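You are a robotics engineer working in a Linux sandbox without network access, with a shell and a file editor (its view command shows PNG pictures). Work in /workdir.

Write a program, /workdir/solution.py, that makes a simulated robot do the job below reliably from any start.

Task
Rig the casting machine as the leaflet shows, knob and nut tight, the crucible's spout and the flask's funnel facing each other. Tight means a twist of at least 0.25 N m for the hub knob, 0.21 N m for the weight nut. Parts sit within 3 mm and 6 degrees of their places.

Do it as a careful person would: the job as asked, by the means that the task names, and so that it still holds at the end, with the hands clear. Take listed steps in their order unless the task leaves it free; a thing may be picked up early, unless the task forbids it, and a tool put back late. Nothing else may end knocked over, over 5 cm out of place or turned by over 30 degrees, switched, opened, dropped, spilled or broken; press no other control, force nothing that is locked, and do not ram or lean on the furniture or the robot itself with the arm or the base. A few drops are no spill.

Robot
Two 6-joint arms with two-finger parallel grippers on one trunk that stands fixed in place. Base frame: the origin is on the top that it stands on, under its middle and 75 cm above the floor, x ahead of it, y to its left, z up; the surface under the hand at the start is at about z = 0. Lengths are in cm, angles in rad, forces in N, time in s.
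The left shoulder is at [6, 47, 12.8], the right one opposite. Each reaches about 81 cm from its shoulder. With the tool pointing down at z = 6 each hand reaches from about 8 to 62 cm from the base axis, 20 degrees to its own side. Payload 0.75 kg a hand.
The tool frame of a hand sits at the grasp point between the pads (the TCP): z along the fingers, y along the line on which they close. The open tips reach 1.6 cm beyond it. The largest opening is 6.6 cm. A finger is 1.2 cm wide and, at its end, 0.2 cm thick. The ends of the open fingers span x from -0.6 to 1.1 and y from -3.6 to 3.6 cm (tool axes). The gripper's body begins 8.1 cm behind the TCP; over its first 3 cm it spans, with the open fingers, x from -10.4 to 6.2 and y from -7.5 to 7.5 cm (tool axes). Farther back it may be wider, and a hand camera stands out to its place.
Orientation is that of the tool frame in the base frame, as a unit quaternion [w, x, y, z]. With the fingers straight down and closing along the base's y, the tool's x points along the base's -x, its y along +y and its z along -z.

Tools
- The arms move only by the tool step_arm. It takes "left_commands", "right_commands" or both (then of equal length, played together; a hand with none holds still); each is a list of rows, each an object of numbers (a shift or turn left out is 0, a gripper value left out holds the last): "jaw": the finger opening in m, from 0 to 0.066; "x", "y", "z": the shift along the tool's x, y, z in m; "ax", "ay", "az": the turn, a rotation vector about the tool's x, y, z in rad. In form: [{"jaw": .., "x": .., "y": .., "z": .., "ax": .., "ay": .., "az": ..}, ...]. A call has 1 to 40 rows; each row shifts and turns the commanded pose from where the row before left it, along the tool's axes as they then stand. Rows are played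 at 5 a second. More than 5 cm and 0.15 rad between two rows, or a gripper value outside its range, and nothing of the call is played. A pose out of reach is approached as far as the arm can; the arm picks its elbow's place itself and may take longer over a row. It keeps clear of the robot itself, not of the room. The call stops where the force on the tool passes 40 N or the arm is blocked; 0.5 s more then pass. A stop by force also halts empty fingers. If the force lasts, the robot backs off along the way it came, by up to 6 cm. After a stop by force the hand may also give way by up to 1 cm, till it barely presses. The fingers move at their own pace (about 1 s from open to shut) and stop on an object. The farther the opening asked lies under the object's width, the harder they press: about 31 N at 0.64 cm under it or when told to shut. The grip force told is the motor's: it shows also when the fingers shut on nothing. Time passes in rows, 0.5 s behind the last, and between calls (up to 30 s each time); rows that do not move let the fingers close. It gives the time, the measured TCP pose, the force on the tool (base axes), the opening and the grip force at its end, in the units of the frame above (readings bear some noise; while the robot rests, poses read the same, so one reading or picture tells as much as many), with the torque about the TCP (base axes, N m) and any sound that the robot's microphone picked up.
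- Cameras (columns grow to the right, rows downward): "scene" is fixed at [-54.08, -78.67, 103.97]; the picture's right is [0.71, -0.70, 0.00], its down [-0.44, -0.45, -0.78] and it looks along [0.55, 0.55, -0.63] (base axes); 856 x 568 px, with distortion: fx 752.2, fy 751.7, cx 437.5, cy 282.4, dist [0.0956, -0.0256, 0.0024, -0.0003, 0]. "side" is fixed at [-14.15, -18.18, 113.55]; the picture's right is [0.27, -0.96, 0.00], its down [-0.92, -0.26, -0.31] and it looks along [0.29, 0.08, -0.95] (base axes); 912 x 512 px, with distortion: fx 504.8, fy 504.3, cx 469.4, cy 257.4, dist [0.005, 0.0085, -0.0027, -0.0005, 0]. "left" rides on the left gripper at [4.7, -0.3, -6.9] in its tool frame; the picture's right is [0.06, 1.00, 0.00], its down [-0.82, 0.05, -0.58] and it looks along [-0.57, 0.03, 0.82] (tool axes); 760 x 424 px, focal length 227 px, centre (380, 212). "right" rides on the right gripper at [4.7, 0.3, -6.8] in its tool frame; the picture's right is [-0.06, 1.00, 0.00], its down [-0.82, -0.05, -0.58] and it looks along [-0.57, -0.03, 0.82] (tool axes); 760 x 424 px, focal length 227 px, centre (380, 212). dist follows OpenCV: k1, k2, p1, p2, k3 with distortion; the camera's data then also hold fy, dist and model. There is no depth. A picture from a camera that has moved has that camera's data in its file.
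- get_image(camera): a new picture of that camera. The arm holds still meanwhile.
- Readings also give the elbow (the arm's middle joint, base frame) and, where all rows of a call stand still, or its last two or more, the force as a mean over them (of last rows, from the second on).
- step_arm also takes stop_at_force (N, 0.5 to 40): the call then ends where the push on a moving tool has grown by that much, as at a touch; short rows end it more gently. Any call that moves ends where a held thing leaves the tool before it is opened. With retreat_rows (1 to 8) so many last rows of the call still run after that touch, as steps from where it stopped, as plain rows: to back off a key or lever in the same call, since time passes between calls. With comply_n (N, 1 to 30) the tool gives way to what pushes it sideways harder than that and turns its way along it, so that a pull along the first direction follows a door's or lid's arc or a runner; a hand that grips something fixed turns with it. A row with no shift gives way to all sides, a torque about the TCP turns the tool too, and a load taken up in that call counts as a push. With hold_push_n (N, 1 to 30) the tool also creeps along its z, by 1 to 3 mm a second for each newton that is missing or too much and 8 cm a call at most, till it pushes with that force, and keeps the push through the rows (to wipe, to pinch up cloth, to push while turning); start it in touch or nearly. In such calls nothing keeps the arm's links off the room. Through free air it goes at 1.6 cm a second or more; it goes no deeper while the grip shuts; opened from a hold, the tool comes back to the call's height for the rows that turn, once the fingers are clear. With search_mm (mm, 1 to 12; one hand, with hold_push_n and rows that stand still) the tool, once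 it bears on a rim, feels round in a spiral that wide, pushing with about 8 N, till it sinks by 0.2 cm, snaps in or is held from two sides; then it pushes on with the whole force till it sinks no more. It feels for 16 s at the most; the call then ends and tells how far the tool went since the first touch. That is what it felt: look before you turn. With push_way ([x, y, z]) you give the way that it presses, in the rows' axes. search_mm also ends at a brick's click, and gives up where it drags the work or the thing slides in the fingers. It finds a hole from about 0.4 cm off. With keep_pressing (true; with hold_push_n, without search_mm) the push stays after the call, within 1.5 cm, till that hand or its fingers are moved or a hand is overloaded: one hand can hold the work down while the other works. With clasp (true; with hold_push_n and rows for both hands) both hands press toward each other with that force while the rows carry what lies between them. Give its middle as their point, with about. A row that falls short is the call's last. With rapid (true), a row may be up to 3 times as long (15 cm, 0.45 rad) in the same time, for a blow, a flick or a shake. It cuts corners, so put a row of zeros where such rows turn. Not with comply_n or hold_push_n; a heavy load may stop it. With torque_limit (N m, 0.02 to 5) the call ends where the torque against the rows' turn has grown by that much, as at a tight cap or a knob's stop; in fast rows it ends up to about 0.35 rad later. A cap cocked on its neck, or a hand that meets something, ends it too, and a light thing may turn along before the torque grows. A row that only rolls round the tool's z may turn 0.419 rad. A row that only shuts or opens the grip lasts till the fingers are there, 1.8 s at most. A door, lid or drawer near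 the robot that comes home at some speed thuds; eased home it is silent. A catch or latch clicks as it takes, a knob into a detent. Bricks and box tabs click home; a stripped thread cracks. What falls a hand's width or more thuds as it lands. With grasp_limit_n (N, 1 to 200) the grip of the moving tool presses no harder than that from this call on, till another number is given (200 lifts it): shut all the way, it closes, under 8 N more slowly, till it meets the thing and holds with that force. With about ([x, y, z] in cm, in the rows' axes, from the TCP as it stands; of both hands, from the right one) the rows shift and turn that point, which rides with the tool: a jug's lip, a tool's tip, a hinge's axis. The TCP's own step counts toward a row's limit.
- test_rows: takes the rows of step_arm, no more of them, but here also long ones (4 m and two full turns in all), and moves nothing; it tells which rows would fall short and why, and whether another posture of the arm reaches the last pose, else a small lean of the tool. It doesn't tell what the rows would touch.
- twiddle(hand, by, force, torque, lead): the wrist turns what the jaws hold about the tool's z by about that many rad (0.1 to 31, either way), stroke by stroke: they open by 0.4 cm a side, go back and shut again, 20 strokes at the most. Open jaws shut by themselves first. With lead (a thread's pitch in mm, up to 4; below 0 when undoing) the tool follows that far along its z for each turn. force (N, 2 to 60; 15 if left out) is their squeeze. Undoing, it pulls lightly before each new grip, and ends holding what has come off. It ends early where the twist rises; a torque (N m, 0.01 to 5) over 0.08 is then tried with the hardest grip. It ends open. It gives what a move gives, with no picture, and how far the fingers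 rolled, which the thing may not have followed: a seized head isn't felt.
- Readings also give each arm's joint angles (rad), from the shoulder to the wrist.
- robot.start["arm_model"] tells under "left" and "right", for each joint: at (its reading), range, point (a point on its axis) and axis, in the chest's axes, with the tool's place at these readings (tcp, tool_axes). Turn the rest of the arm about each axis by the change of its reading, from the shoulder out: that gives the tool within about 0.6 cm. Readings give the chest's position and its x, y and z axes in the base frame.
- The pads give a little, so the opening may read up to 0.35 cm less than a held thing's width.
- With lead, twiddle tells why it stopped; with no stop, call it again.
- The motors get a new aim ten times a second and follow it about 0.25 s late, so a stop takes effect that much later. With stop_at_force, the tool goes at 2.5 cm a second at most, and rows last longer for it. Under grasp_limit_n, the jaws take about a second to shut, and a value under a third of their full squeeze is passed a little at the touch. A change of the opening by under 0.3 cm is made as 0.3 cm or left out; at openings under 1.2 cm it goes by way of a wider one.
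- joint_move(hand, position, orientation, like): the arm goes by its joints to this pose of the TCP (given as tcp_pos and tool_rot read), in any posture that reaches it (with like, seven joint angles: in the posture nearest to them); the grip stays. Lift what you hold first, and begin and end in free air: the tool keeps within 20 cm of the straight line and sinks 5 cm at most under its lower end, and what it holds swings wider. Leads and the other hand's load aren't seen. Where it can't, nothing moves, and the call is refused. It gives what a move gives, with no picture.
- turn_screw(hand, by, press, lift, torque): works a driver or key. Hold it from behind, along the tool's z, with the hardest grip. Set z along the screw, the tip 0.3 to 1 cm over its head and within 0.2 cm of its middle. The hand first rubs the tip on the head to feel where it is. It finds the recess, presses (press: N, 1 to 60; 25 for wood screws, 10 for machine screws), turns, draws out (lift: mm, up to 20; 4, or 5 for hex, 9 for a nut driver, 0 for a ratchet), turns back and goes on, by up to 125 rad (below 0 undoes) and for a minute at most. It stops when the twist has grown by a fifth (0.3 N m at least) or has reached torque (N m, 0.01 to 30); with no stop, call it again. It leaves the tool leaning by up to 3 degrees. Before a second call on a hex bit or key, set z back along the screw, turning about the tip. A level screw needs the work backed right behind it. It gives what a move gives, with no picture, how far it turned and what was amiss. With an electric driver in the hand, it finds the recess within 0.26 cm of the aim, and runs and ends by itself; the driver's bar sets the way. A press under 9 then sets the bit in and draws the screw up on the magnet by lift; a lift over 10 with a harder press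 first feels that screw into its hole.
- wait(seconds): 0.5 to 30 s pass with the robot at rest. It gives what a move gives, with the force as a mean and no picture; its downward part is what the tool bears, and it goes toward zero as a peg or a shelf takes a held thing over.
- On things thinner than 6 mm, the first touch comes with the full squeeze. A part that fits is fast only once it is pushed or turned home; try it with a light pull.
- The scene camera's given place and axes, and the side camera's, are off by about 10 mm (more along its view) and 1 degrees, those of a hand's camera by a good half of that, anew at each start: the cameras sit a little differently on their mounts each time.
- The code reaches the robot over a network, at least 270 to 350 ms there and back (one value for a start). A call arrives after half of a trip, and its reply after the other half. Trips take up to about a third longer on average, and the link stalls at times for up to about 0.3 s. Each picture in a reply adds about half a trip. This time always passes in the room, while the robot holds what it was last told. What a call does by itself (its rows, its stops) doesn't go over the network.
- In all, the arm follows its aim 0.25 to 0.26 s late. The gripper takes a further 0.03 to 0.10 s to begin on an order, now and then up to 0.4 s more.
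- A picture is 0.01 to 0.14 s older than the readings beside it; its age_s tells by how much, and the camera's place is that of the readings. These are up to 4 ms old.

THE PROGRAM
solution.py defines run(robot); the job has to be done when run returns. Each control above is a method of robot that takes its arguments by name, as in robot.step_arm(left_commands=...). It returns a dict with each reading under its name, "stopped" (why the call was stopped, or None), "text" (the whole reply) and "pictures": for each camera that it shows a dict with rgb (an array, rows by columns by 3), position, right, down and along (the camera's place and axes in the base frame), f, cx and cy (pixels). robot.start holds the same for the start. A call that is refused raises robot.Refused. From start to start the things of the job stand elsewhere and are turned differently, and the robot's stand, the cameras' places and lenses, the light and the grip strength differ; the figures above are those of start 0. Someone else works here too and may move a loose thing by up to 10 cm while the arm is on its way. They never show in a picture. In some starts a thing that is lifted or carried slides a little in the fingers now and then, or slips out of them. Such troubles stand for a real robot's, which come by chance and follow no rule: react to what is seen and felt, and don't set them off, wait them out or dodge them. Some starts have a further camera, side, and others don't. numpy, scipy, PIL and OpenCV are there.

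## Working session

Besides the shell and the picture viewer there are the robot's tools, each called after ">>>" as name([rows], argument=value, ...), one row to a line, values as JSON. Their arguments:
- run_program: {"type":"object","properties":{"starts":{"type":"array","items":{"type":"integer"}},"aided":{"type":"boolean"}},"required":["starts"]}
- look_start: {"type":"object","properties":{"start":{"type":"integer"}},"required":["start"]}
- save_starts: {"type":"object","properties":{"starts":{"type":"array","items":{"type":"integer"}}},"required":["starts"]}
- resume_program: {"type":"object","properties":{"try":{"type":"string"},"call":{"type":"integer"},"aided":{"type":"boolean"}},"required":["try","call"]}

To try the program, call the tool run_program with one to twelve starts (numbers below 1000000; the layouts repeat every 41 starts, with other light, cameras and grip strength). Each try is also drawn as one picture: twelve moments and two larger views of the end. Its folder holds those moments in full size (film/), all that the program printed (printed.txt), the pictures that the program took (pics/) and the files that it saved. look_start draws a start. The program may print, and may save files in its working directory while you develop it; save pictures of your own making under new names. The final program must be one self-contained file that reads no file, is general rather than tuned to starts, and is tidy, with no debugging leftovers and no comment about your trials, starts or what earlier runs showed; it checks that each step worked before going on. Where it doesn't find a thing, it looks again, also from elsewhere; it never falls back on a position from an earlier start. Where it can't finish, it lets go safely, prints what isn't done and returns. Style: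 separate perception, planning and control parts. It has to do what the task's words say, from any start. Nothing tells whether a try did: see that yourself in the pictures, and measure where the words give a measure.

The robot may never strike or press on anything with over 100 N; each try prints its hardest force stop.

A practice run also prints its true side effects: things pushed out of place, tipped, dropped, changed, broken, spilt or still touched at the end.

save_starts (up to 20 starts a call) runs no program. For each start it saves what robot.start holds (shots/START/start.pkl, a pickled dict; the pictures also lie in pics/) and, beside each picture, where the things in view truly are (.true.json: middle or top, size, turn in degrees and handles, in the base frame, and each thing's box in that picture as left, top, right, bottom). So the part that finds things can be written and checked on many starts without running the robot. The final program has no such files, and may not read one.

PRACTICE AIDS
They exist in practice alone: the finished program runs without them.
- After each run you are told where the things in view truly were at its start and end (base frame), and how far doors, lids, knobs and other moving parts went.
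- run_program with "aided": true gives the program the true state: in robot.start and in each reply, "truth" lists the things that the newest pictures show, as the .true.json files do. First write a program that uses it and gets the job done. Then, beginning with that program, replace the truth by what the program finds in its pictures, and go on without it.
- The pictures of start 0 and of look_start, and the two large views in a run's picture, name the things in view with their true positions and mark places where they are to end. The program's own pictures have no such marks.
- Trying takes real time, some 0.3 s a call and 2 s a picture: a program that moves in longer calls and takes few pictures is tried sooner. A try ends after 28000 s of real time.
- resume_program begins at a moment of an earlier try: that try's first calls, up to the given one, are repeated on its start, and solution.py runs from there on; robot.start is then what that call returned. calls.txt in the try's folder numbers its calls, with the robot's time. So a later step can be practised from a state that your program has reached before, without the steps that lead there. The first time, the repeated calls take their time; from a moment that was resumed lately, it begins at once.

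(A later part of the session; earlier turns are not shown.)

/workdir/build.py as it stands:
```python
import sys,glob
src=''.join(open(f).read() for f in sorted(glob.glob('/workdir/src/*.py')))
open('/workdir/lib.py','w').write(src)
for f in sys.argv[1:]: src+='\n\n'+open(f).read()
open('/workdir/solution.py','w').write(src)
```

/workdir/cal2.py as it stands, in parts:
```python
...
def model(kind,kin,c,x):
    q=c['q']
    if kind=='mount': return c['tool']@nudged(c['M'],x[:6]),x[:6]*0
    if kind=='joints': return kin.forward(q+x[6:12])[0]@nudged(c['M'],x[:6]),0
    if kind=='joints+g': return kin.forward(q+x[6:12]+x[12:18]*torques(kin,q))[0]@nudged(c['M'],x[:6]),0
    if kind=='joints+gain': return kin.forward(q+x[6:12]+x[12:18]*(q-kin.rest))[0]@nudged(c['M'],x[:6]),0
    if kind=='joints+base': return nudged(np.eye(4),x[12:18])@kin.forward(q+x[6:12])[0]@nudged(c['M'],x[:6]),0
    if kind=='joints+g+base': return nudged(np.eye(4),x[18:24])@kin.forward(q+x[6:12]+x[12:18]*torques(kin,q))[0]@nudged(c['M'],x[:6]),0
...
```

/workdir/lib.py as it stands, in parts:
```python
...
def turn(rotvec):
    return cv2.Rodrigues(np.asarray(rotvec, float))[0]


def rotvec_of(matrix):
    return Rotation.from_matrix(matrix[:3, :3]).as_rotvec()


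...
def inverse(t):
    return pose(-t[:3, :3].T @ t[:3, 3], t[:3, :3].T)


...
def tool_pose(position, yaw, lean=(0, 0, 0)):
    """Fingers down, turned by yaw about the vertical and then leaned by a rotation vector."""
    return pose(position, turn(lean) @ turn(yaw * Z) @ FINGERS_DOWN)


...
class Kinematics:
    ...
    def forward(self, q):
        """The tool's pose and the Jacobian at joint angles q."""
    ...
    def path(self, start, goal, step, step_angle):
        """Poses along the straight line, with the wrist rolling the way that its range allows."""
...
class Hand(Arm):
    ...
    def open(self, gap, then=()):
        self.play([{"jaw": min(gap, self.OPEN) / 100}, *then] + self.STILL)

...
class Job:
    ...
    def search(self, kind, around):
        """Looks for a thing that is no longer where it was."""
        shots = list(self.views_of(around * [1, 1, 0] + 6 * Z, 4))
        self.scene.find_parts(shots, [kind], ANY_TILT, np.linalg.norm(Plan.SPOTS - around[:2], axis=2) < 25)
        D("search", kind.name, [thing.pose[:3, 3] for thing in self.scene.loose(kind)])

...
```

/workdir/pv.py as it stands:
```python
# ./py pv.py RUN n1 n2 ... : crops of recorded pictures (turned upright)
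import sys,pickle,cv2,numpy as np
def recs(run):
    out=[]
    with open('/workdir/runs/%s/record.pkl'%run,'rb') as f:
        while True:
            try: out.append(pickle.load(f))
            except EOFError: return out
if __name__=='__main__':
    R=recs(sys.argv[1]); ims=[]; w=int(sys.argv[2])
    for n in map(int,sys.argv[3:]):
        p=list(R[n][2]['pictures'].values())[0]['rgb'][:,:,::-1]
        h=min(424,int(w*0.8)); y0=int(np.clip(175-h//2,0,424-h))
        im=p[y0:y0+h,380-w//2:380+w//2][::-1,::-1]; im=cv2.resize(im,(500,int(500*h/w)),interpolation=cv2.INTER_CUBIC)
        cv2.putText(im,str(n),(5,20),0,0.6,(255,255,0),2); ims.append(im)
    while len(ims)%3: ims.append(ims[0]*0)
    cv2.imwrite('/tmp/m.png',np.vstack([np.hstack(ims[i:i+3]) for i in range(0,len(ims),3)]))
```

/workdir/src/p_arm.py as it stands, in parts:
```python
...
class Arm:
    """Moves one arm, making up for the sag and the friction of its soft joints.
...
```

```bash
cd /workdir && grep -v travel runs/020_start11/log.txt | cut -c1-200 | tail -130
```

```text
[36] missing []
[36] ===== casting arm cost 1.8 (1, 4, 0) 0.0 None [ 43.26 -17.85   0.39] tilt 0.03
[38]   loose casting arm sup 0.80 cov 0.96 n 415 [ 0.  -1.1 -0.4 -0.  -0.1 -0. ]
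[40]   loose casting arm sup 0.81 cov 0.97 n 336 [ 0.8  0.3  0.6 -0.  -0.1 -0. ]
[41] at grasp [-0.1  0.4  0.4  0.2  0.2 -0.2] gap 4.81/0 F [0.4 0.2 0.7] Tz -0.01 j5 1.78
[42] closed gap 3.57/33 F [ 0.4 -0.3  2.3] Tz -0.12 j5 1.78
[44]   held sup 0.79 n 308 [-0.4  0.1  0.3 -0.4  0.3  0.1] moved 0.79 [-0.5  0.1  0.3 -0.4  0.3  0.1]
[46]   held sup 0.75 n 308 [-0.1 -0.   0.1  0.1  0.   0. ] moved 0.75 [-0.1 -0.   0.1  0.2  0.   0.1]
[46]   machine 0.68 [(178, 0.32)] [ 1.6 -0.1 -1.9 -0.1 -0.1 -0. ] 
[48]   held sup 0.76 n 308 [-0.  -0.  -0.   0.1  0.   0. ] moved 0.76 [-0.  -0.  -0.   0.1  0.   0. ]
[48]   machine 0.70 [(189, 0.37)] [-0.8 -0.2 -0.9  0.2  0.1  0.1] 
[50]   held sup 0.74 n 308 [-0.  -0.   0.   0.1 -0.   0. ] moved 0.74 [-0.  -0.   0.1  0.2 -0.1  0.1]
[50]   machine 0.69 [(221, 0.52)] [ 0.2  0.2  1.   0.1 -0.1  0. ] 
[50] hover 0.8 [-0.7 -0.4  2.1 -0.3  0.3 -0.1] gap 3.57/33 F [ 1.   1.  -3.9] Tz 0.00 j5 2.45
[52]   held sup 0.75 n 308 [ 0. -0. -0.  0.  0.  0.] moved 0.75 [ 0. -0. -0.  0.  0.  0.]
[52]   machine 0.70 [(202, 0.58)] [ 0.4 -0.6 -0.2 -0.   0.  -0.1] 
[52] hover 2.1 [-1.   1.8  7.   0.2  0.1  0.3] gap 3.57/33 F [-0.2 -0.5 -3.8] Tz -0.04 j5 2.44
[54]   held sup 0.73 n 308 [-0.  -0.   0.   0.1 -0.   0. ] moved 0.73 [ 0.  -0.   0.   0.2 -0.   0.1]
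[54]   machine 0.66 [(226, 0.46)] [-0.6  0.5  0.   0.1 -0.  -0.1] 
[54] hover 2.0 [ 0.6 -1.9  3.3 -0.3  0.   0.1] gap 3.57/33 F [-1.  -1.2 -4.6] Tz -0.05 j5 2.44
[56]   held sup 0.74 n 308 [-0.  0. -0. -0.  0. -0.] moved 0.74 [ 0.   0.  -0.  -0.1  0.  -0. ]
[56]   machine 0.68 [(224, 0.67)] [ 0.1 -0.1  0.  -0.  -0.1 -0.1] 
[56] hover 0.7 [ 0.7  0.   6.6 -0.1  0.1 -0.1] gap 3.57/33 F [-0.6 -0.8 -4.1] Tz -0.02 j5 2.45
[57]   press 0.45 ahead 0.08 gap 3.57/33 F [ 0.8  0.6 -3.5] Tz -0.01 j5 2.45
[58]   press 0.90 ahead 0.47 gap 3.57/33 F [ 0.4  0.2 -3.7] Tz -0.02 j5 2.45
[59]   press 1.26 ahead 0.50 gap 3.57/33 F [ 1.1 -0.4  3.3] Tz 0.00 j5 2.44
[60]   held sup 0.40 n 311 [ 0.7  0.1 -0.6  0.3  1.4  0.4] moved 0.74 [ 1.1  0.  -2.1 -0.1  4.3  0. ]
[60]   machine 0.66 [(209, 0.58)] [ 0.3 -0.5  0.1 -0.1  0.1 -0.2] 
[60] entered [ 0.5  3.  35.6  4.8 -0.5  0.1]
[63]   held sup 0.74 n 316 [-0. -0. -0.  0.  0.  0.] moved 0.74 [ 0.  0. -0.  0.  0.  0.]
[63]   machine 0.70 [(190, 0.43)] [-0.7  0.2 -0.6  0.   0.  -0.1] 
[65]   held sup 0.76 n 316 [-0.  -0.   0.   0.2  0.   0. ] moved 0.76 [-0.  -0.1  0.   0.3  0.   0.1]
[65]   machine 0.67 [(198, 0.63)] [ 0.1  0.4  0.1  0.  -0.1 -0. ] 
[67]   held sup 0.75 n 316 [ 0. -0.  0.  0. -0.  0.] moved 0.75 [ 0.1 -0.  -0.   0.1  0.   0. ]
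[67]   machine 0.68 [(228, 0.58)] [ 0.3 -0.6  0.4  0.   0.1 -0. ] 
[67] hover 0.6 [-0.2  0.5  5.4  0.1  0.1 -0.1] gap 3.57/33 F [ 0.3  0.  -3.6] Tz 0.00 j5 2.49
[68]   press 0.45 ahead -0.01 gap 3.57/33 F [ 0.1  0.3 -3.5] Tz -0.02 j5 2.49
[69]   press 0.90 ahead 0.09 gap 3.57/33 F [ 0.2 -2.   2.7] Tz 0.04 j5 2.48
[70]   press 1.14 ahead 0.05 gap 3.57/33 F [ 0.3 -1.9  2.4] Tz 0.03 j5 2.48
[71]   held sup 0.15 n 314 [ 0.2  0.1 -0.2 -0.2  0.6  0.1] moved 0.74 [ 2.  -0.  -6.7  0.4 12.9  0.1]
[71]   machine 0.68 [(202, 0.34)] [-0.8  0.3 -0.2  0.   0.1 -0.1] 
[71] entered [-0.3  0.4 35.6 13.   0.4  0.3]
[73]   held sup 0.75 n 326 [-0.   0.  -0.  -0.   0.1 -0. ] moved 0.75 [-0.   0.  -0.  -0.   0.1 -0. ]
[73]   machine 0.68 [(182, 0.45)] [ 0.9 -0.5 -0.3  0.  -0.   0.1] 
[75]   held sup 0.76 n 326 [ 0.  -0.   0.   0.1 -0.   0. ] moved 0.76 [ 0. -0. -0.  0. -0.  0.]
[75]   machine 0.66 [(182, 0.6)] [-0.2  0.1  0.2 -0.   0.2 -0.1] 
[77]   held sup 0.76 n 326 [ 0.   0.  -0.  -0.1 -0.   0. ] moved 0.76 [ 0.   0.  -0.  -0.1 -0.   0. ]
[77]   machine 0.66 [(184, 0.63)] [-0.1 -0.4 -0.2 -0.  -0.1  0.1] 
[77] hover 2.1 [ 2.   0.4 12.1  0.2 -0.1 -0.2] gap 3.57/33 F [ 0.7  1.  -4.4] Tz 0.02 j5 2.56
[79]   held sup 0.76 n 326 [ 0.   0.  -0.1 -0.1  0.1  0. ] moved 0.77 [ 0.   0.  -0.1 -0.3  0.1  0. ]
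[79]   machine 0.68 [(195, 0.53)] [ 0.2  0.8  1.2 -0.   0.  -0.1] 
[79] hover 1.3 [-1.1 -0.5 -2.2  0.2  0.3  0.2] gap 3.57/33 F [ 4.5  5.  -3.6] Tz -0.02 j5 2.56
[81]   held sup 0.77 n 326 [-0.  -0.   0.   0.1  0.   0. ] moved 0.77 [-0.  -0.   0.   0.2  0.   0. ]
[81]   machine 0.69 [(187, 0.54)] [ 0.5 -0.6 -0.4  0.   0.1  0.1] 
[81] hover 2.2 [-0.9  1.9  4.1 -0.4 -0.1  0.1] gap 3.57/32 F [ 3.8  5.6 -3.8] Tz 0.10 j5 2.56
[83]   held sup 0.76 n 326 [ 0.  -0.   0.   0.1 -0.  -0. ] moved 0.75 [ 0.6  0.  -0.1 -0.1 -0.1 -0. ]
[83]   machine 0.66 [(196, 0.64)] [-0.2  0.1  0.   0.1 -0.   0.1] 
[83] hover 1.5 [ 1.1 -0.9  5.4 -0.2  0.1 -0.3] gap 3.57/33 F [ 3.8  5.6 -3.7] Tz 0.03 j5 2.56
[85]   held sup 0.77 n 326 [ 0.   0.  -0.  -0.2 -0.   0. ] moved 0.77 [ 0.   0.1 -0.  -0.4 -0.   0. ]
[85]   machine 0.69 [(180, 0.38)] [-0.6  0.3 -0.4  0.   0.  -0.2] 
[85] hover 0.7 [-0.6  0.4  7.9  0.1 -0.2  0.1] gap 3.57/33 F [ 1.8  2.4 -4.1] Tz 0.01 j5 2.56
[86]   press 0.45 ahead -0.24 gap 3.57/33 F [ 3.8  5.4 -3.8] Tz 0.03 j5 2.56
[87]   press 0.90 ahead 0.20 gap 3.57/33 F [ 3.   3.2 -1.4] Tz 0.02 j5 2.56
[88]   press 1.35 ahead 0.56 gap 3.57/34 F [3.  2.5 0.3] Tz 0.03 j5 2.56
[89]   press 1.39 ahead 0.63 gap 3.57/33 F [ 1.6  1.3 -4. ] Tz 0.02 j5 2.56
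[90]   held sup 0.75 n 326 [-0.  -0.  -0.   0.1  0.  -0. ] moved 0.76 [-0.  -0.  -0.   0.2  0.  -0. ]
[90]   machine 0.69 [(199, 0.65)] [-0.1  0.1 -0.   0.1  0.  -0.1] 
[90] entered [-1.4  1.  34.7  0.7 -0.6  0.2]
[92]   held sup 0.77 n 326 [-0.   0.   0.  -0.2 -0.   0. ] moved 0.77 [-0.   0.   0.  -0.3 -0.   0. ]
[92]   machine 0.69 [(182, 0.64)] [-0.1  0.1 -0.4 -0.1  0.  -0.1] 
[94]   held sup 0.76 n 326 [ 0.  0. -0.  0.  0. -0.] moved 0.75 [ 0.   0.  -0.  -0.1  0.  -0. ]
[94]   machine 0.65 [(178, 0.51)] [ 0.5 -0.3  0.3 -0.  -0.2  0.2] 
[96]   held sup 0.76 n 326 [-0.  -0.  -0.   0.2  0.1 -0. ] moved 0.74 [ 0.5 -0.  -0.1  0.1 -0.   0. ]
[96]   machine 0.66 [(199, 0.62)] [-0.2 -0.3 -0.2 -0.   0.   0. ] 
[96] hover 0.6 [-0.6 -0.2  0.4 -0.3  0.3  0. ] gap 3.57/33 F [ 2.9  4.1 -3.8] Tz -0.01 j5 2.56
[97]   press 0.45 ahead -0.14 gap 3.57/33 F [ 4.7  5.6 -4. ] Tz -0.01 j5 2.57
[98]   press 0.64 ahead -0.11 gap 3.57/33 F [ 4.2  4.8 -3.8] Tz -0.01 j5 2.57
[99]   held sup 0.75 n 326 [-0.  -0.   0.   0.1 -0.  -0. ] moved 0.75 [-0.  -0.   0.   0.1 -0.  -0. ]
[99]   machine 0.66 [(210, 0.55)] [ 0.3  0.2  0.8 -0.   0.   0.1] 
[99] entered [-1.  -0.8 26.  -0.3  0.4 -0.2]
[100]   press 0.45 ahead 0.20 gap 3.57/33 F [ 3.7  4.2 -3.7] Tz 0.00 j5 2.57
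[101]   press 0.90 ahead 0.32 gap 3.57/33 F [ 3.   4.  -4.2] Tz -0.01 j5 2.57
[102]   press 1.35 ahead 0.42 gap 3.57/32 F [ 3.4  3.7 -1.7] Tz 0.02 j5 2.57
[103]   press 1.80 ahead 0.69 gap 3.57/32 F [ 2.9  3.1 -3.4] Tz -0.04 j5 2.57
[104]   press 2.25 ahead 0.33 gap 3.57/33 F [ 4.2  4.6 -3.7] Tz 0.00 j5 2.57
[105]   press 2.70 ahead 0.65 gap 3.57/33 F [ 3.7  4.2 -4. ] Tz -0.02 j5 2.57
[106]   press 3.15 ahead 0.62 gap 3.57/33 F [ 3.4  4.3 -1.8] Tz -0.03 j5 2.57
[107]   press 3.40 ahead 0.83 gap 3.57/33 F [ 2.5  2.5 -4.3] Tz -0.04 j5 2.57
[108]   held sup 0.73 n 327 [ 0.   0.  -0.  -0.2  0.   0. ] moved 0.73 [ 0.   0.1 -0.1 -0.3  0.   0. ]
[108]   machine 0.60 [(222, 0.45)] [-0.5  0.3  0.3  0.   0.  -0.1] 
[108] lowered [-0.5 -0.4  0.5  0.4 -0.3 -0.1] gap 3.57/33 F [ 2.5  2.5 -4.3] Tz -0.04 j5 2.57
[112]   machine 0.66 [(294, 0.64)] [-0.1  0.  -0.3 -0.2 -0.1 -0. ] 
[112]   mounted [('0.52', array([-0.2,  0. ,  1.3,  1.3, -0.9, -0.4])), ('0.44', array([-0.9, -0.3,  5.1,  0.5,  0.8, -0.6])), ('0.46', array([-0.8, -0.4,  4.4,  0.5,  0.2, -0.6]))]
[112] placed casting arm [-0.2  0.   1.3  1.3 -0.9 -0.4] ('truth', [37.4, -0.5, 10.0], -91.0, 4)
[112] ===== washer cost 2.3 (0, 3, 22) 3.665191429188092 None [14.54  7.75  0.01] tilt 0.00
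[115]   loose washer sup 0.89 cov 0.88 n 96 [ 0.1 -0.7  0.6 -0.1 -0.1 -0. ]
[117]   loose washer sup 0.87 cov 0.87 n 120 [-1.1 -0.5  0.7 -0.4 -0.2 -0.1]
Traceback (most recent call last):
  File "solution.py", line 2055, in run
    try: main(PROXY)
         ~~~~^^^^^^^
  File "solution.py", line 2004, in main
    Job(robot).work()
    ~~~~~~~~~~~~~~~^^
  File "solution.py", line 1996, in work
    self.advance(step)
    ~~~~~~~~~~~~^^^^^^
  File "solution.py", line 1976, in advance
    if not hand.pick(thing, move.way):
           ~~~~~~~~~^^^^^^^^^^^^^^^^^
  File "solution.py", line 1723, in pick
    self.approach(grasp(), grasp(grip.standoff))
    ~~~~~~~~~~~~~^^^^^^^^^^^^^^^^^^^^^^^^^^^^^^^
  File "solution.py", line 1652, in approach
    self.follow(first[:-1] + [line[0] - extra] + [q - (1 - s) * extra for q, s in zip(line, shares)], **options)
    ~~~~~~~~~~~^^^^^^^^^^^^^^^^^^^^^^^^^^^^^^^^^^^^^^^^^^^^^^^^^^^^^^^^^^^^^^^^^^^^^^^^^^^^^^^^^^^^^^^^^^^^^^^^^
  File "solution.py", line 1636, in follow
    raise Trouble("the %s arm was held up: %s" % (self.side, self.reply["stopped"] or "out of reach"))
<run_path>.Trouble: the left arm was held up: out of reach
```

```bash
cd /workdir && cat > /tmp/r.py <<'E'
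import sys; sys.path.insert(0,'/workdir')
from pv import recs
import numpy as np
np.set_printoptions(precision=3,suppress=True,linewidth=170)
R=recs(sys.argv[1])
for n in map(int,sys.argv[2:]):
    name,kw,r=R[n]
    print('---',n,name,{k:(v if not k.endswith('commands') else len(v)) for k,v in kw.items()})
    t=r['text']
    side='left' if any('left' in str(k)+str(v)[:5] for k,v in kw.items()) else 'right'
    print('\n'.join(l for l in t.split('\n') if not l.startswith('right' if side=='left' else 'left') and not l.startswith('chest'))[:900])
E
./py /tmp/r.py 020_start11 116 118; ./py /tmp/r.py 020_start10 151 152 153 154 156; ./py pv.py 020_start10 300 128 139 150 155
```

```text
--- 116 step_arm {'left_commands': 12}
clock: 248.8
left_tcp_pos: [14.35, 7.67, 5.27]
left_tool_rot: [-0.02, 0.251, 0.968, -0.015]
left_contact_force: [0.7, 0.0, 0.9]
left_mean force: [0.56, -0.07, 0.72]
left_ft_torque: [0.02, 0.01, -0.04]
left_finger_gap: 4.21
left_finger_force: 0.1
left_joint angles: [1.337, 0.278, 0.0, 1.808, 0.059, 1.049, 0.799]
left_elbow: [9.22, 33.4, 40.01]
left joints allow a turn about the tool's z of: [0.0, -2.269]
--- 118 step_arm {'left_commands': 12}
clock: 251.3
left_tcp_pos: [14.49, 7.64, 3.14]
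left_tool_rot: [-0.014, 0.251, 0.968, -0.022]
left_contact_force: [-0.2, -0.1, 0.7]
left_ft_torque: [0.07, -0.03, -0.02]
left_finger_gap: 4.21
left_finger_force: 0.0
left_joint angles: [1.337, 0.305, 0.0, 1.848, 0.056, 0.962, 0.798]
left_elbow: [9.43, 32.7, 39.6]
left hand out of reach, approached as far as the arm can: row 6 (row 6: the arm would meet the robot's body; short by 0.4 cm and 0.0 rad)
left joints allow a turn about the tool's z of: [0.0, -2.269]
--- 151 step_arm {'left_commands': 9}
clock: 389.2
left_tcp_pos: [37.97, 6.82, 10.29]
left_tool_rot: [0.015, 0.784, -0.621, -0.006]
left_contact_force: [0.7, 0.8, 0.9]
left_mean force: [0.22, -0.18, 0.8]
left_ft_torque: [0.05, -0.01, 0.01]
left_finger_gap: 5.16
left_finger_force: 0.0
left_joint angles: [0.885, 0.593, 0.0, 1.114, 0.033, 1.438, 2.681]
left_elbow: [19.72, 30.21, 34.28]
left joints allow a turn about the tool's z of: [5.585, -0.349]
--- 152 step_arm {'left_commands': 3, 'grasp_limit_n': 10}
clock: 391.6
left_tcp_pos: [37.6, 6.57, 10.04]
left_tool_rot: [0.018, 0.781, -0.624, -0.007]
left_contact_force: [-0.6, -0.3, 5.2]
left_mean force: [-0.07, -0.52, 2.74]
left_ft_torque: [0.02, 0.08, 0.02]
left_finger_gap: 3.83
left_finger_force: 9.5
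left_joint angles: [0.892, 0.597, 0.0, 1.117, 0.038, 1.435, 2.681]
left_elbow: [19.7, 30.01, 34.32]
left joints allow a turn about the tool's z of: [5.585, -0.349]
--- 153 step_arm {'left_commands': 14, 'torque_limit': 0.12}
clock: 393.6
left_tcp_pos: [35.8, 6.11, 9.95]
left_tool_rot: [-0.033, -0.222, 0.974, 0.008]
left_contact_force: [-1.3, 1.8, 0.6]
left_ft_torque: [0.01, 0.07, -0.05]
left_finger_gap: 2.71
left_finger_force: 9.0
left_joint angles: [0.92, 0.595, 0.0, 1.124, 0.054, 1.464, 1.36]
left_elbow: [19.22, 29.7, 34.29]
left joints allow a turn about the tool's z of: [4.363, -1.571]
stopped in row 5 (left hand): the torque grew by the amount asked; the commanded pose is now the measured one
--- 154 step_arm {'left_commands': 9}
clock: 396.9
left_tcp_pos: [36.12, 4.39, 10.13]
left_tool_rot: [0.031, 0.765, -0.643, 0.007]
left_contact_force: [15.4, -22.9, -6.3]
left_mean force: [14.88, -23.65, -7.69]
left_ft_torque: [0.03, 0.31, -0.94]
left_finger_gap: 5.46
left_finger_force: 6.0
left_joint angles: [0.934, 0.602, 0.0, 1.107, 0.058, 1.405, 2.669]
left_elbow: [19.0, 29.39, 34.19]
left joints allow a turn about the tool's z of: [5.76, -0.349]
--- 156 step_arm {'left_commands': 10}
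clock: 399.0
left_tcp_pos: [35.97, 4.64, 10.27]
left_tool_rot: [0.025, 0.755, -0.655, 0.004]
left_contact_force: [2.0, 1.5, -1.3]
left_ft_torque: [0.09, -0.02, -0.05]
left_finger_gap: 6.13
left_finger_force: 1.5
left_joint angles: [0.937, 0.597, 0.0, 1.11, 0.049, 1.415, 2.642]
left_elbow: [18.91, 29.5, 34.31]
left joints allow a turn about the tool's z of: [5.585, -0.349]
stops so far: 1, the hardest at 41 N
stopped in row 3 (left hand): the force on the tool passed its limit at 41 N (the readings are from after the stop); the commanded pose is now the measured one
```

View /tmp/m.png

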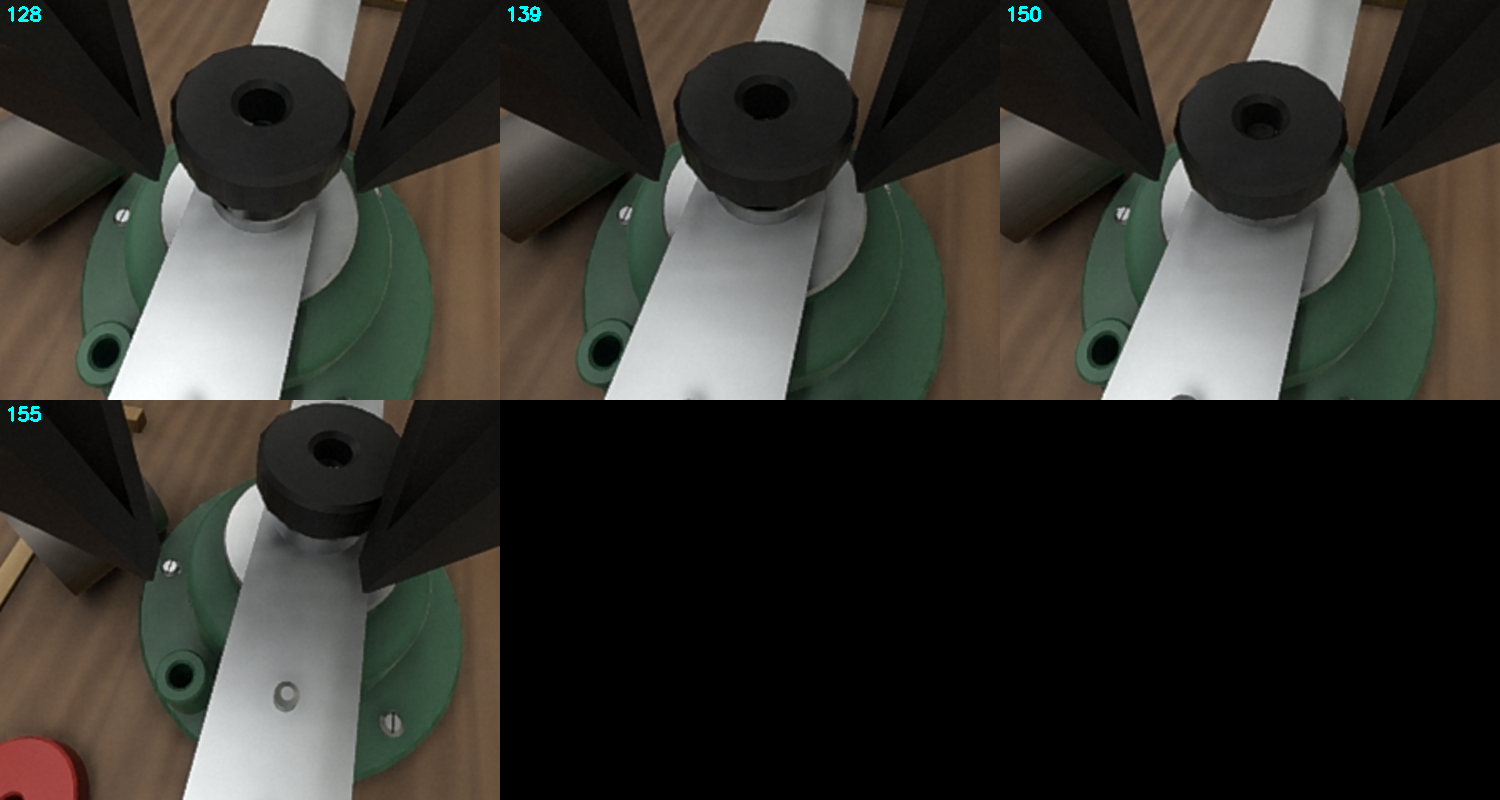

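```bash
cd /workdir && ./py pv.py 020_start11 140 56 60 67 71 85 90 96 99 108; cat > /tmp/lat.py <<'E'
import sys; sys.path.insert(0,'/workdir')
from pv import recs
import numpy as np
np.set_printoptions(precision=2,suppress=True,linewidth=170)
R=recs(sys.argv[1]); side=sys.argv[2]
for n in range(int(sys.argv[3]),int(sys.argv[4])+1):
    name,kw,r=R[n]
    if name=='step_arm' and side+'_commands' in kw: print(n,len(kw[side+'_commands']),np.array(r[side+'_tcp_pos']),np.array(r[side+'_joint angles'])[[0,1,3,4,5,6]].round(3).tolist(),r.get(side+'_mean force'))
E
./py /tmp/lat.py 020_start11 right 47 107
```

```text
47 9 [37.56 -1.95 13.14] [0.887, 0.564, 1.098, 0.211, 1.285, 2.447] [-0.15, -0.04, -3.73]
49 9 [37.5  -2.19 11.95] [0.887, 0.564, 1.134, 0.208, 1.253, 2.447] [0.98, 0.97, -3.86]
51 9 [37.5 -2.  12.4] [0.887, 0.562, 1.124, 0.211, 1.258, 2.442] [-0.17, -0.47, -3.82]
53 9 [37.65 -2.37 12.05] [0.885, 0.557, 1.143, 0.204, 1.246, 2.443] [-0.95, -1.21, -4.6]
55 9 [37.62 -2.18 12.38] [0.887, 0.559, 1.129, 0.204, 1.255, 2.452] [-0.63, -0.84, -4.11]
57 6 [37.56 -2.08 12.06] [0.888, 0.56, 1.14, 0.204, 1.241, 2.452] [0.85, 0.57, -3.53]
58 6 [37.6  -2.01 11.9 ] [0.888, 0.56, 1.143, 0.206, 1.232, 2.45] [0.4, 0.22, -3.67]
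59 5 [37.62 -1.95 11.63] [0.888, 0.56, 1.155, 0.209, 1.216, 2.443] [1.11, -0.36, 3.27]
61 3 [37.45 -2.14 11.64] [0.888, 0.56, 1.154, 0.211, 1.232, 2.443] [-0.64, -0.73, -1.79]
62 7 [37.69 -2.01 12.87] [0.888, 0.559, 1.114, 0.201, 1.265, 2.459] [0.12, 0.09, -6.17]
64 9 [37.61 -1.84 13.55] [0.908, 0.597, 1.016, 0.15, 1.363, 2.496] [0.23, 0.55, -3.55]
66 9 [37.49 -2.03 12.27] [0.906, 0.604, 1.044, 0.152, 1.346, 2.494] [0.28, 0.01, -3.58]
68 6 [37.48 -2.   11.83] [0.906, 0.606, 1.056, 0.152, 1.332, 2.491] [0.08, 0.27, -3.53]
69 6 [37.5  -2.1  11.42] [0.906, 0.606, 1.068, 0.154, 1.319, 2.485] [0.17, -1.98, 2.68]
70 5 [37.49 -2.14 11.2 ] [0.906, 0.606, 1.077, 0.154, 1.312, 2.484] [0.29, -1.89, 2.42]
72 7 [37.61 -2.07 12.24] [0.904, 0.606, 1.042, 0.152, 1.346, 2.498] [1.3, 1.29, -5.13]
74 11 [37.39 -1.86 12.78] [0.962, 0.81, 0.642, 0.003, 1.721, 2.562] [3.34, 4.57, -3.57]
76 9 [37.68 -1.81 12.9 ] [0.956, 0.819, 0.621, 0.009, 1.728, 2.562] [0.7, 1.03, -4.44]
78 9 [37.45 -1.84 11.52] [0.958, 0.806, 0.689, 0.014, 1.679, 2.559] [4.53, 5.0, -3.63]
80 10 [37.43 -1.59 12.21] [0.963, 0.833, 0.618, 0.003, 1.728, 2.562] [3.85, 5.61, -3.79]
82 9 [37.61 -1.89 12.32] [0.956, 0.817, 0.644, 0.007, 1.714, 2.562] [3.82, 5.58, -3.66]
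84 9 [37.48 -1.78 12.5 ] [0.96, 0.808, 0.654, 0.009, 1.707, 2.562] [1.78, 2.45, -4.12]
86 6 [37.43 -1.68 11.86] [0.962, 0.808, 0.677, 0.01, 1.684, 2.564] [3.83, 5.37, -3.85]
87 6 [37.39 -1.73 11.8 ] [0.962, 0.798, 0.696, 0.01, 1.67, 2.564] [3.05, 3.19, -1.41]
88 6 [37.38 -1.77 11.75] [0.962, 0.785, 0.723, 0.009, 1.649, 2.564] [2.97, 2.53, 0.3]
89 4 [37.38 -1.77 11.75] [0.962, 0.784, 0.724, 0.009, 1.648, 2.564] [1.61, 1.27, -3.99]
91 7 [37.27 -1.76 12.77] [0.962, 0.799, 0.663, 0.014, 1.703, 2.555] [-2.83, -3.81, -5.7]
93 9 [37.73 -1.86 13.33] [0.955, 0.819, 0.607, 0.007, 1.74, 2.569] [2.34, 3.12, -3.76]
95 9 [37.45 -1.83 11.8 ] [0.96, 0.815, 0.667, 0.007, 1.698, 2.562] [2.94, 4.1, -3.81]
97 6 [37.39 -1.86 11.19] [0.96, 0.81, 0.696, 0.007, 1.676, 2.566] [4.72, 5.61, -3.97]
98 4 [37.4  -1.87 11.02] [0.96, 0.808, 0.705, 0.007, 1.667, 2.566] [4.24, 4.78, -3.83]
100 6 [37.4  -1.77 10.68] [0.962, 0.806, 0.717, 0.007, 1.653, 2.566] [3.71, 4.25, -3.7]
101 6 [37.41 -1.77 10.41] [0.962, 0.806, 0.728, 0.007, 1.642, 2.567] [2.95, 3.97, -4.23]
102 6 [37.42 -1.79 10.03] [0.962, 0.803, 0.745, 0.007, 1.625, 2.567] [3.38, 3.67, -1.72]
103 6 [37.4  -1.78  9.89] [0.962, 0.796, 0.764, 0.007, 1.609, 2.567] [2.86, 3.08, -3.37]
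104 6 [37.41 -1.85  9.09] [0.962, 0.796, 0.791, 0.005, 1.583, 2.567] [4.21, 4.62, -3.67]
105 6 [37.41 -1.84  8.92] [0.96, 0.794, 0.799, 0.007, 1.576, 2.567] [3.67, 4.25, -4.01]
106 6 [37.43 -1.85  8.46] [0.96, 0.794, 0.815, 0.007, 1.559, 2.567] [3.44, 4.3, -1.85]
107 5 [37.43 -1.85  8.46] [0.96, 0.791, 0.822, 0.009, 1.553, 2.567] [2.47, 2.48, -4.28]
```

View /tmp/m.png

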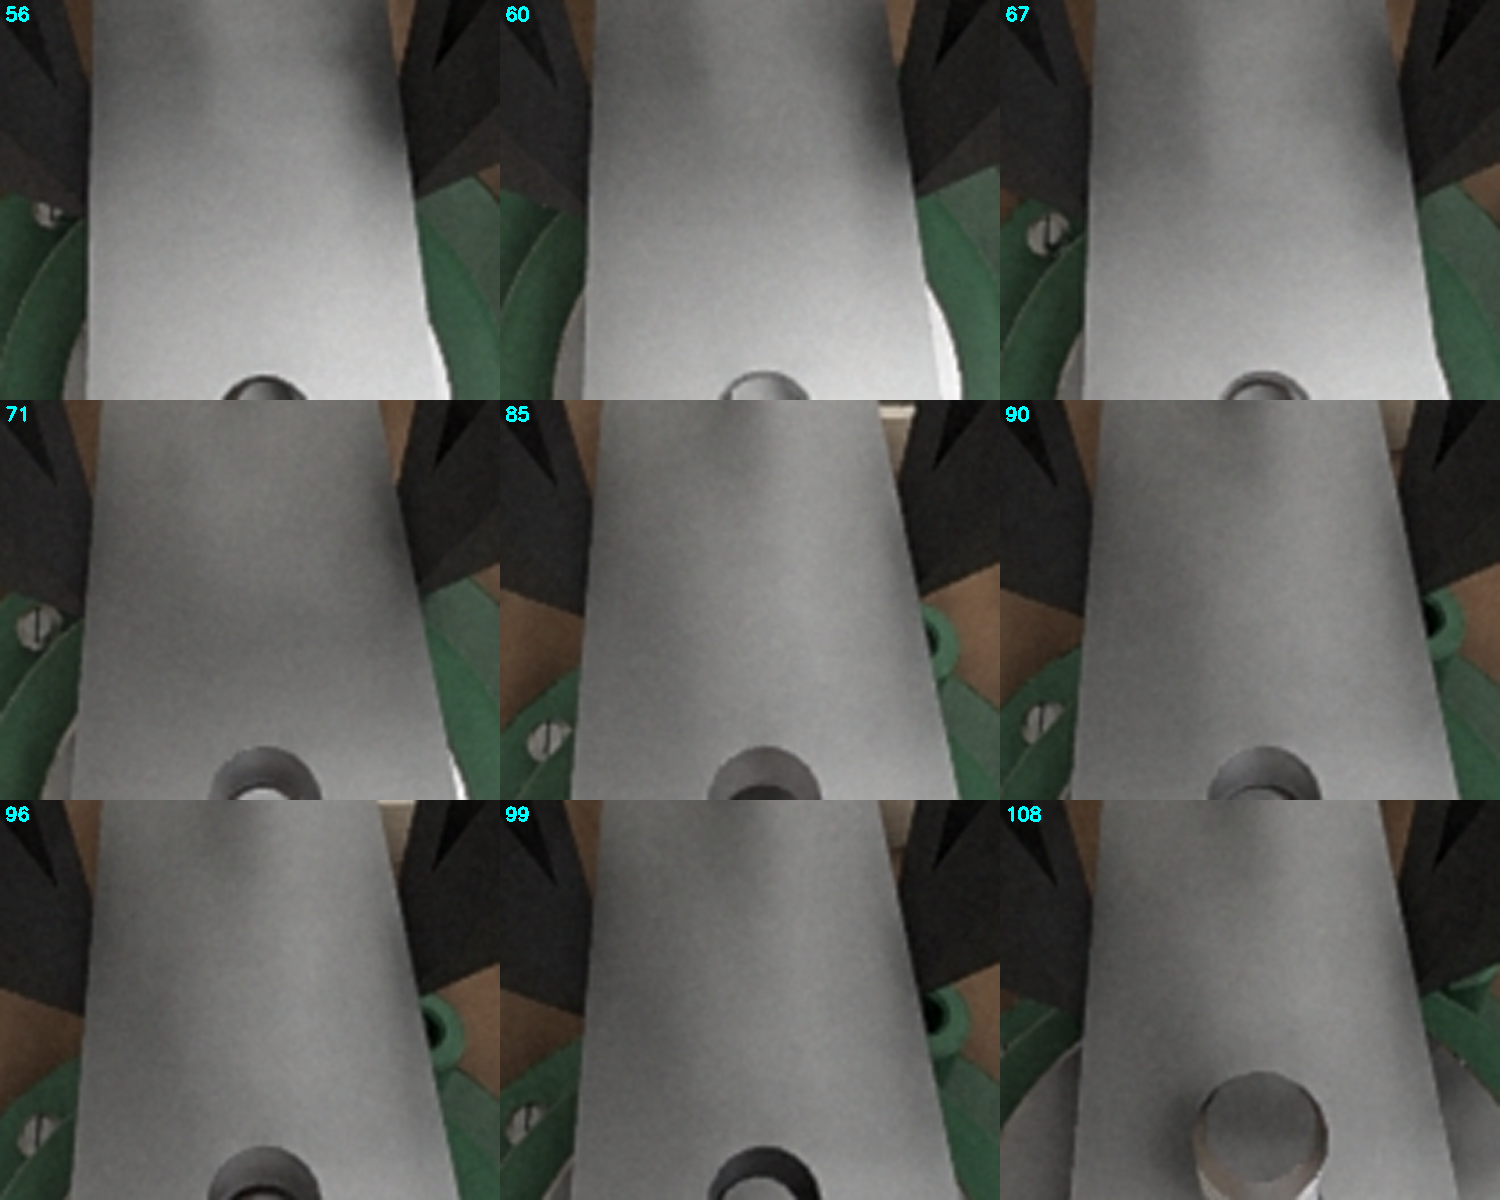

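View /workdir/start0/pics/000_scene.png

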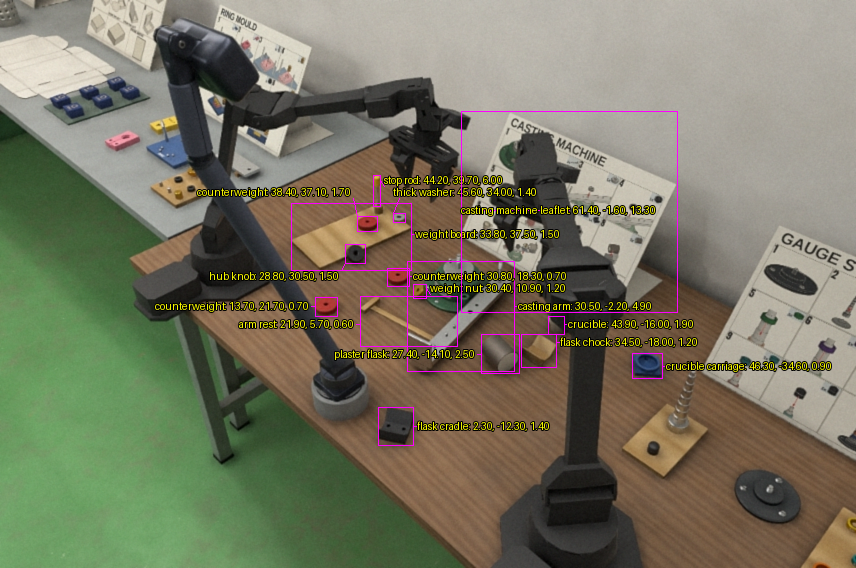

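```bash
cd /workdir
cat > x6.py <<'E'
def run(robot):
    import re
    out=open('log.txt','w')
    A=Arm(robot,'left'); here=A.model.forward(A.q)[0]
    def row(a,b):
        s=inverse(a)@b
        return dict(zip(("x","y","z","ax","ay","az"),map(float,np.r_[s[:3,3]/100,rotvec_of(s)])))
    first=True
    for az in (0,40,80):
        for name,off in (('rail',90),('cam',0),('bracket',180)):
            res=[]
            for z in (1.8,5,8,12,16,22,28):
                u=turn(np.radians(az)*Z)@X
                yaw=np.radians(az+off)
                rs=np.arange(24,6,-0.5)
                poses=[tool_pose(r*u+z*Z,yaw) for r in rs]
                mid=tool_pose([26,12,max(z,20)],yaw)
                rows=[row(here,mid),row(mid,poses[0])]+[row(a,b) for a,b in zip(poses,poses[1:])]
                try: t=robot.test_rows(left_commands=rows)['text']
                except robot.Refused as e: t='REF '+str(e)
                if first: print(t,file=out); first=False
                m=re.search(r'rows? (\d+)',t)
                res.append('%s:%s%s'%(z,rs[max(int(m.group(1))-2,0)] if m else '-','' if 'body' in t else '?'))
            print(az,name,' '.join(res),file=out,flush=True)
E
python3 build.py x6.py
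```

```text
(no output)
```

>>> run_program(starts=[11])

```text
start 11: the program ran to its end; ended at 20 s after 63 calls; force stops 0; side effects: none; picture: runs/021_start11/film.png
truly, at the start (base frame, cm): casting arm middle [43.2, -20.0, 4.1], turned -85.0 degrees; thick washer middle [14.4, 7.6, 0.4], turned 70.0 degrees; counterweight middle [32.9, 16.5, 0.7], turned 18.0 degrees; counterweight middle [45.4, 10.7, 0.7], turned 113.0 degrees; counterweight middle [46.2, 19.3, 0.7], turned 136.0 degrees; stop rod middle [52.6, 36.0, 6.0], turned -86.0 degrees; flask cradle middle [26.0, -41.8, 1.4], turned 146.0 degrees; plaster flask middle [27.7, 1.5, 2.5], turned -75.0 degrees; crucible carriage middle [11.8, -15.0, 0.9], turned -150.0 degrees; crucible middle [32.8, -12.9, 1.9], turned -121.0 degrees; hub knob middle [14.9, 15.9, 1.1], turned -80.0 degrees; weight nut middle [37.8, 39.2, 1.0], turned 24.0 degrees; arm rest middle [23.0, 1.5, 0.6], turned -90.0 degrees; stepped stick middle [37.0, -51.5, 8.0], turned -90.0 degrees; flask chock middle [34.5, -23.0, 1.2], turned -90.0 degrees; end knob middle [29.5, -51.5, 2.0], turned -90.0 degrees
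truly, at the end (base frame, cm): casting arm middle [43.2, -20.0, 4.1], turned -85.0 degrees; thick washer middle [14.4, 7.6, 0.4], turned 70.0 degrees; counterweight middle [32.9, 16.5, 0.7], turned 18.0 degrees; counterweight middle [45.4, 10.7, 0.7], turned 113.0 degrees; counterweight middle [46.2, 19.3, 0.7], turned 136.0 degrees; stop rod middle [52.6, 36.0, 6.0], turned -86.0 degrees; flask cradle middle [26.0, -41.8, 1.4], turned 146.0 degrees; plaster flask middle [27.7, 1.5, 2.5], turned -75.0 degrees; crucible carriage middle [11.8, -15.0, 0.9], turned -150.0 degrees; crucible middle [32.8, -12.9, 1.9], turned -121.0 degrees; hub knob middle [14.9, 15.9, 1.1], turned -80.0 degrees; weight nut middle [37.8, 39.2, 1.0], turned 24.0 degrees; arm rest middle [23.0, 1.5, 0.6], turned -90.0 degrees; stepped stick middle [37.0, -51.5, 8.0], turned -90.0 degrees; flask chock middle [34.5, -23.0, 1.2], turned -90.0 degrees; end knob middle [29.5, -51.5, 2.0], turned -90.0 degrees
```

```bash
cd /workdir && cut -c1-600 runs/021_start11/log.txt
```

```text
left hand would fall short: row 17, 18, 19, 20, 21, 22, 23, 24, 25, 26, 27, 28, 29, 30, 31, 32, 33, 34, 35, 36, 37 (row 17: the arm would meet the robot's body; short by 0.4 cm and 0.0 rad; no clear posture reaches the last pose from here)
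0 rail 1.8:16.5 5:16.5 8:16.5 12:16.5 16:16.5 22:16.5 28:24.0?
0 cam 1.8:16.5 5:16.5 8:16.5 12:16.5 16:16.5 22:16.5 28:24.0?
0 bracket 1.8:16.5 5:16.5 8:16.5 12:16.5 16:16.5 22:16.5 28:24.0?
40 rail 1.8:24.0? 5:24.0? 8:24.0? 12:24.0? 16:24.0? 22:24.0? 28:24.0?
40 cam 1.8:18.0 5:18.0 8:18.0 12:18.0 16:18.0 22:18.0 28:18.0
40 bracket 1.8:18.0 5:18.0 8:18.0 12:18.0 16:18.0 22:18.0 28:18.0
80 rail 1.8:24.0? 5:24.0? 8:24.0? 12:24.0? 16:24.0? 22:24.0? 28:24.0?
80 cam 1.8:24.0 5:24.0 8:24.0 12:24.0 16:24.0 22:24.0 28:24.0
80 bracket 1.8:24.0 5:24.0 8:24.0 12:24.0 16:24.0 22:24.0 28:24.0
```

```bash
cd /workdir && cat > x6.py <<'E'
def run(robot):
    import re
    out=open('log.txt','w')
    def row(a,b):
        s=inverse(a)@b
        return dict(zip(("x","y","z","ax","ay","az"),map(float,np.r_[s[:3,3]/100,rotvec_of(s)])))
    for side,z,lean in (('left',3,(0,0,0)),('right',3,(0,0,0)),('left',20,(0,0,0)),('left',3,(-0.5,0,0)),('left',3,(0,0.5,0))):
        A=Arm(robot,side); here=A.model.forward(A.q)[0]; sg=1 if side=='left' else -1
        print(side,z,lean,file=out)
        for y in range(34,-13,-2):
            xs=np.arange(28,-9,-1.0)
            yaw=-1.2*sg
            poses=[tool_pose([x,sg*y,z],yaw,np.array(lean)) for x in xs]
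            mid=tool_pose([30,12*sg,20],yaw)
            rows=[row(here,mid),row(mid,poses[0])]+[row(a,b) for a,b in zip(poses,poses[1:])]
            try: t=robot.test_rows(**{side+'_commands':rows})['text']
            except robot.Refused as e: t='REF '+str(e)
            m=re.search(r'short: rows? ([\d, ]+)',t)
            bad=set(int(v) for v in re.findall(r'\d+',m.group(1))) if m else set()
            print('%3d'%y,''.join('#' if i+2 in bad else '.' for i in range(len(xs))),t[t.find('('):][:70] if m else '',file=out,flush=True)
E
python3 build.py x6.py
```

```text
(no output)
```

>>> run_program(starts=[11])

```text
start 11: the program ran to its end; ended at 38 s after 120 calls; force stops 0; side effects: none; picture: runs/022_start11/film.png
truly, at the start (base frame, cm): casting arm middle [43.2, -20.0, 4.1], turned -85.0 degrees; thick washer middle [14.4, 7.6, 0.4], turned 70.0 degrees; counterweight middle [32.9, 16.5, 0.7], turned 18.0 degrees; counterweight middle [45.4, 10.7, 0.7], turned 113.0 degrees; counterweight middle [46.2, 19.3, 0.7], turned 136.0 degrees; stop rod middle [52.6, 36.0, 6.0], turned -86.0 degrees; flask cradle middle [26.0, -41.8, 1.4], turned 146.0 degrees; plaster flask middle [27.7, 1.5, 2.5], turned -75.0 degrees; crucible carriage middle [11.8, -15.0, 0.9], turned -150.0 degrees; crucible middle [32.8, -12.9, 1.9], turned -121.0 degrees; hub knob middle [14.9, 15.9, 1.1], turned -80.0 degrees; weight nut middle [37.8, 39.2, 1.0], turned 24.0 degrees; arm rest middle [23.0, 1.5, 0.6], turned -90.0 degrees; stepped stick middle [37.0, -51.5, 8.0], turned -90.0 degrees; flask chock middle [34.5, -23.0, 1.2], turned -90.0 degrees; end knob middle [29.5, -51.5, 2.0], turned -90.0 degrees
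truly, at the end (base frame, cm): casting arm middle [43.2, -20.0, 4.1], turned -85.0 degrees; thick washer middle [14.4, 7.6, 0.4], turned 70.0 degrees; counterweight middle [32.9, 16.5, 0.7], turned 18.0 degrees; counterweight middle [45.4, 10.7, 0.7], turned 113.0 degrees; counterweight middle [46.2, 19.3, 0.7], turned 136.0 degrees; stop rod middle [52.6, 36.0, 6.0], turned -86.0 degrees; flask cradle middle [26.0, -41.8, 1.4], turned 146.0 degrees; plaster flask middle [27.7, 1.5, 2.5], turned -75.0 degrees; crucible carriage middle [11.8, -15.0, 0.9], turned -150.0 degrees; crucible middle [32.8, -12.9, 1.9], turned -121.0 degrees; hub knob middle [14.9, 15.9, 1.1], turned -80.0 degrees; weight nut middle [37.8, 39.2, 1.0], turned 24.0 degrees; arm rest middle [23.0, 1.5, 0.6], turned -90.0 degrees; stepped stick middle [37.0, -51.5, 8.0], turned -90.0 degrees; flask chock middle [34.5, -23.0, 1.2], turned -90.0 degrees; end knob middle [29.5, -51.5, 2.0], turned -90.0 degrees
```

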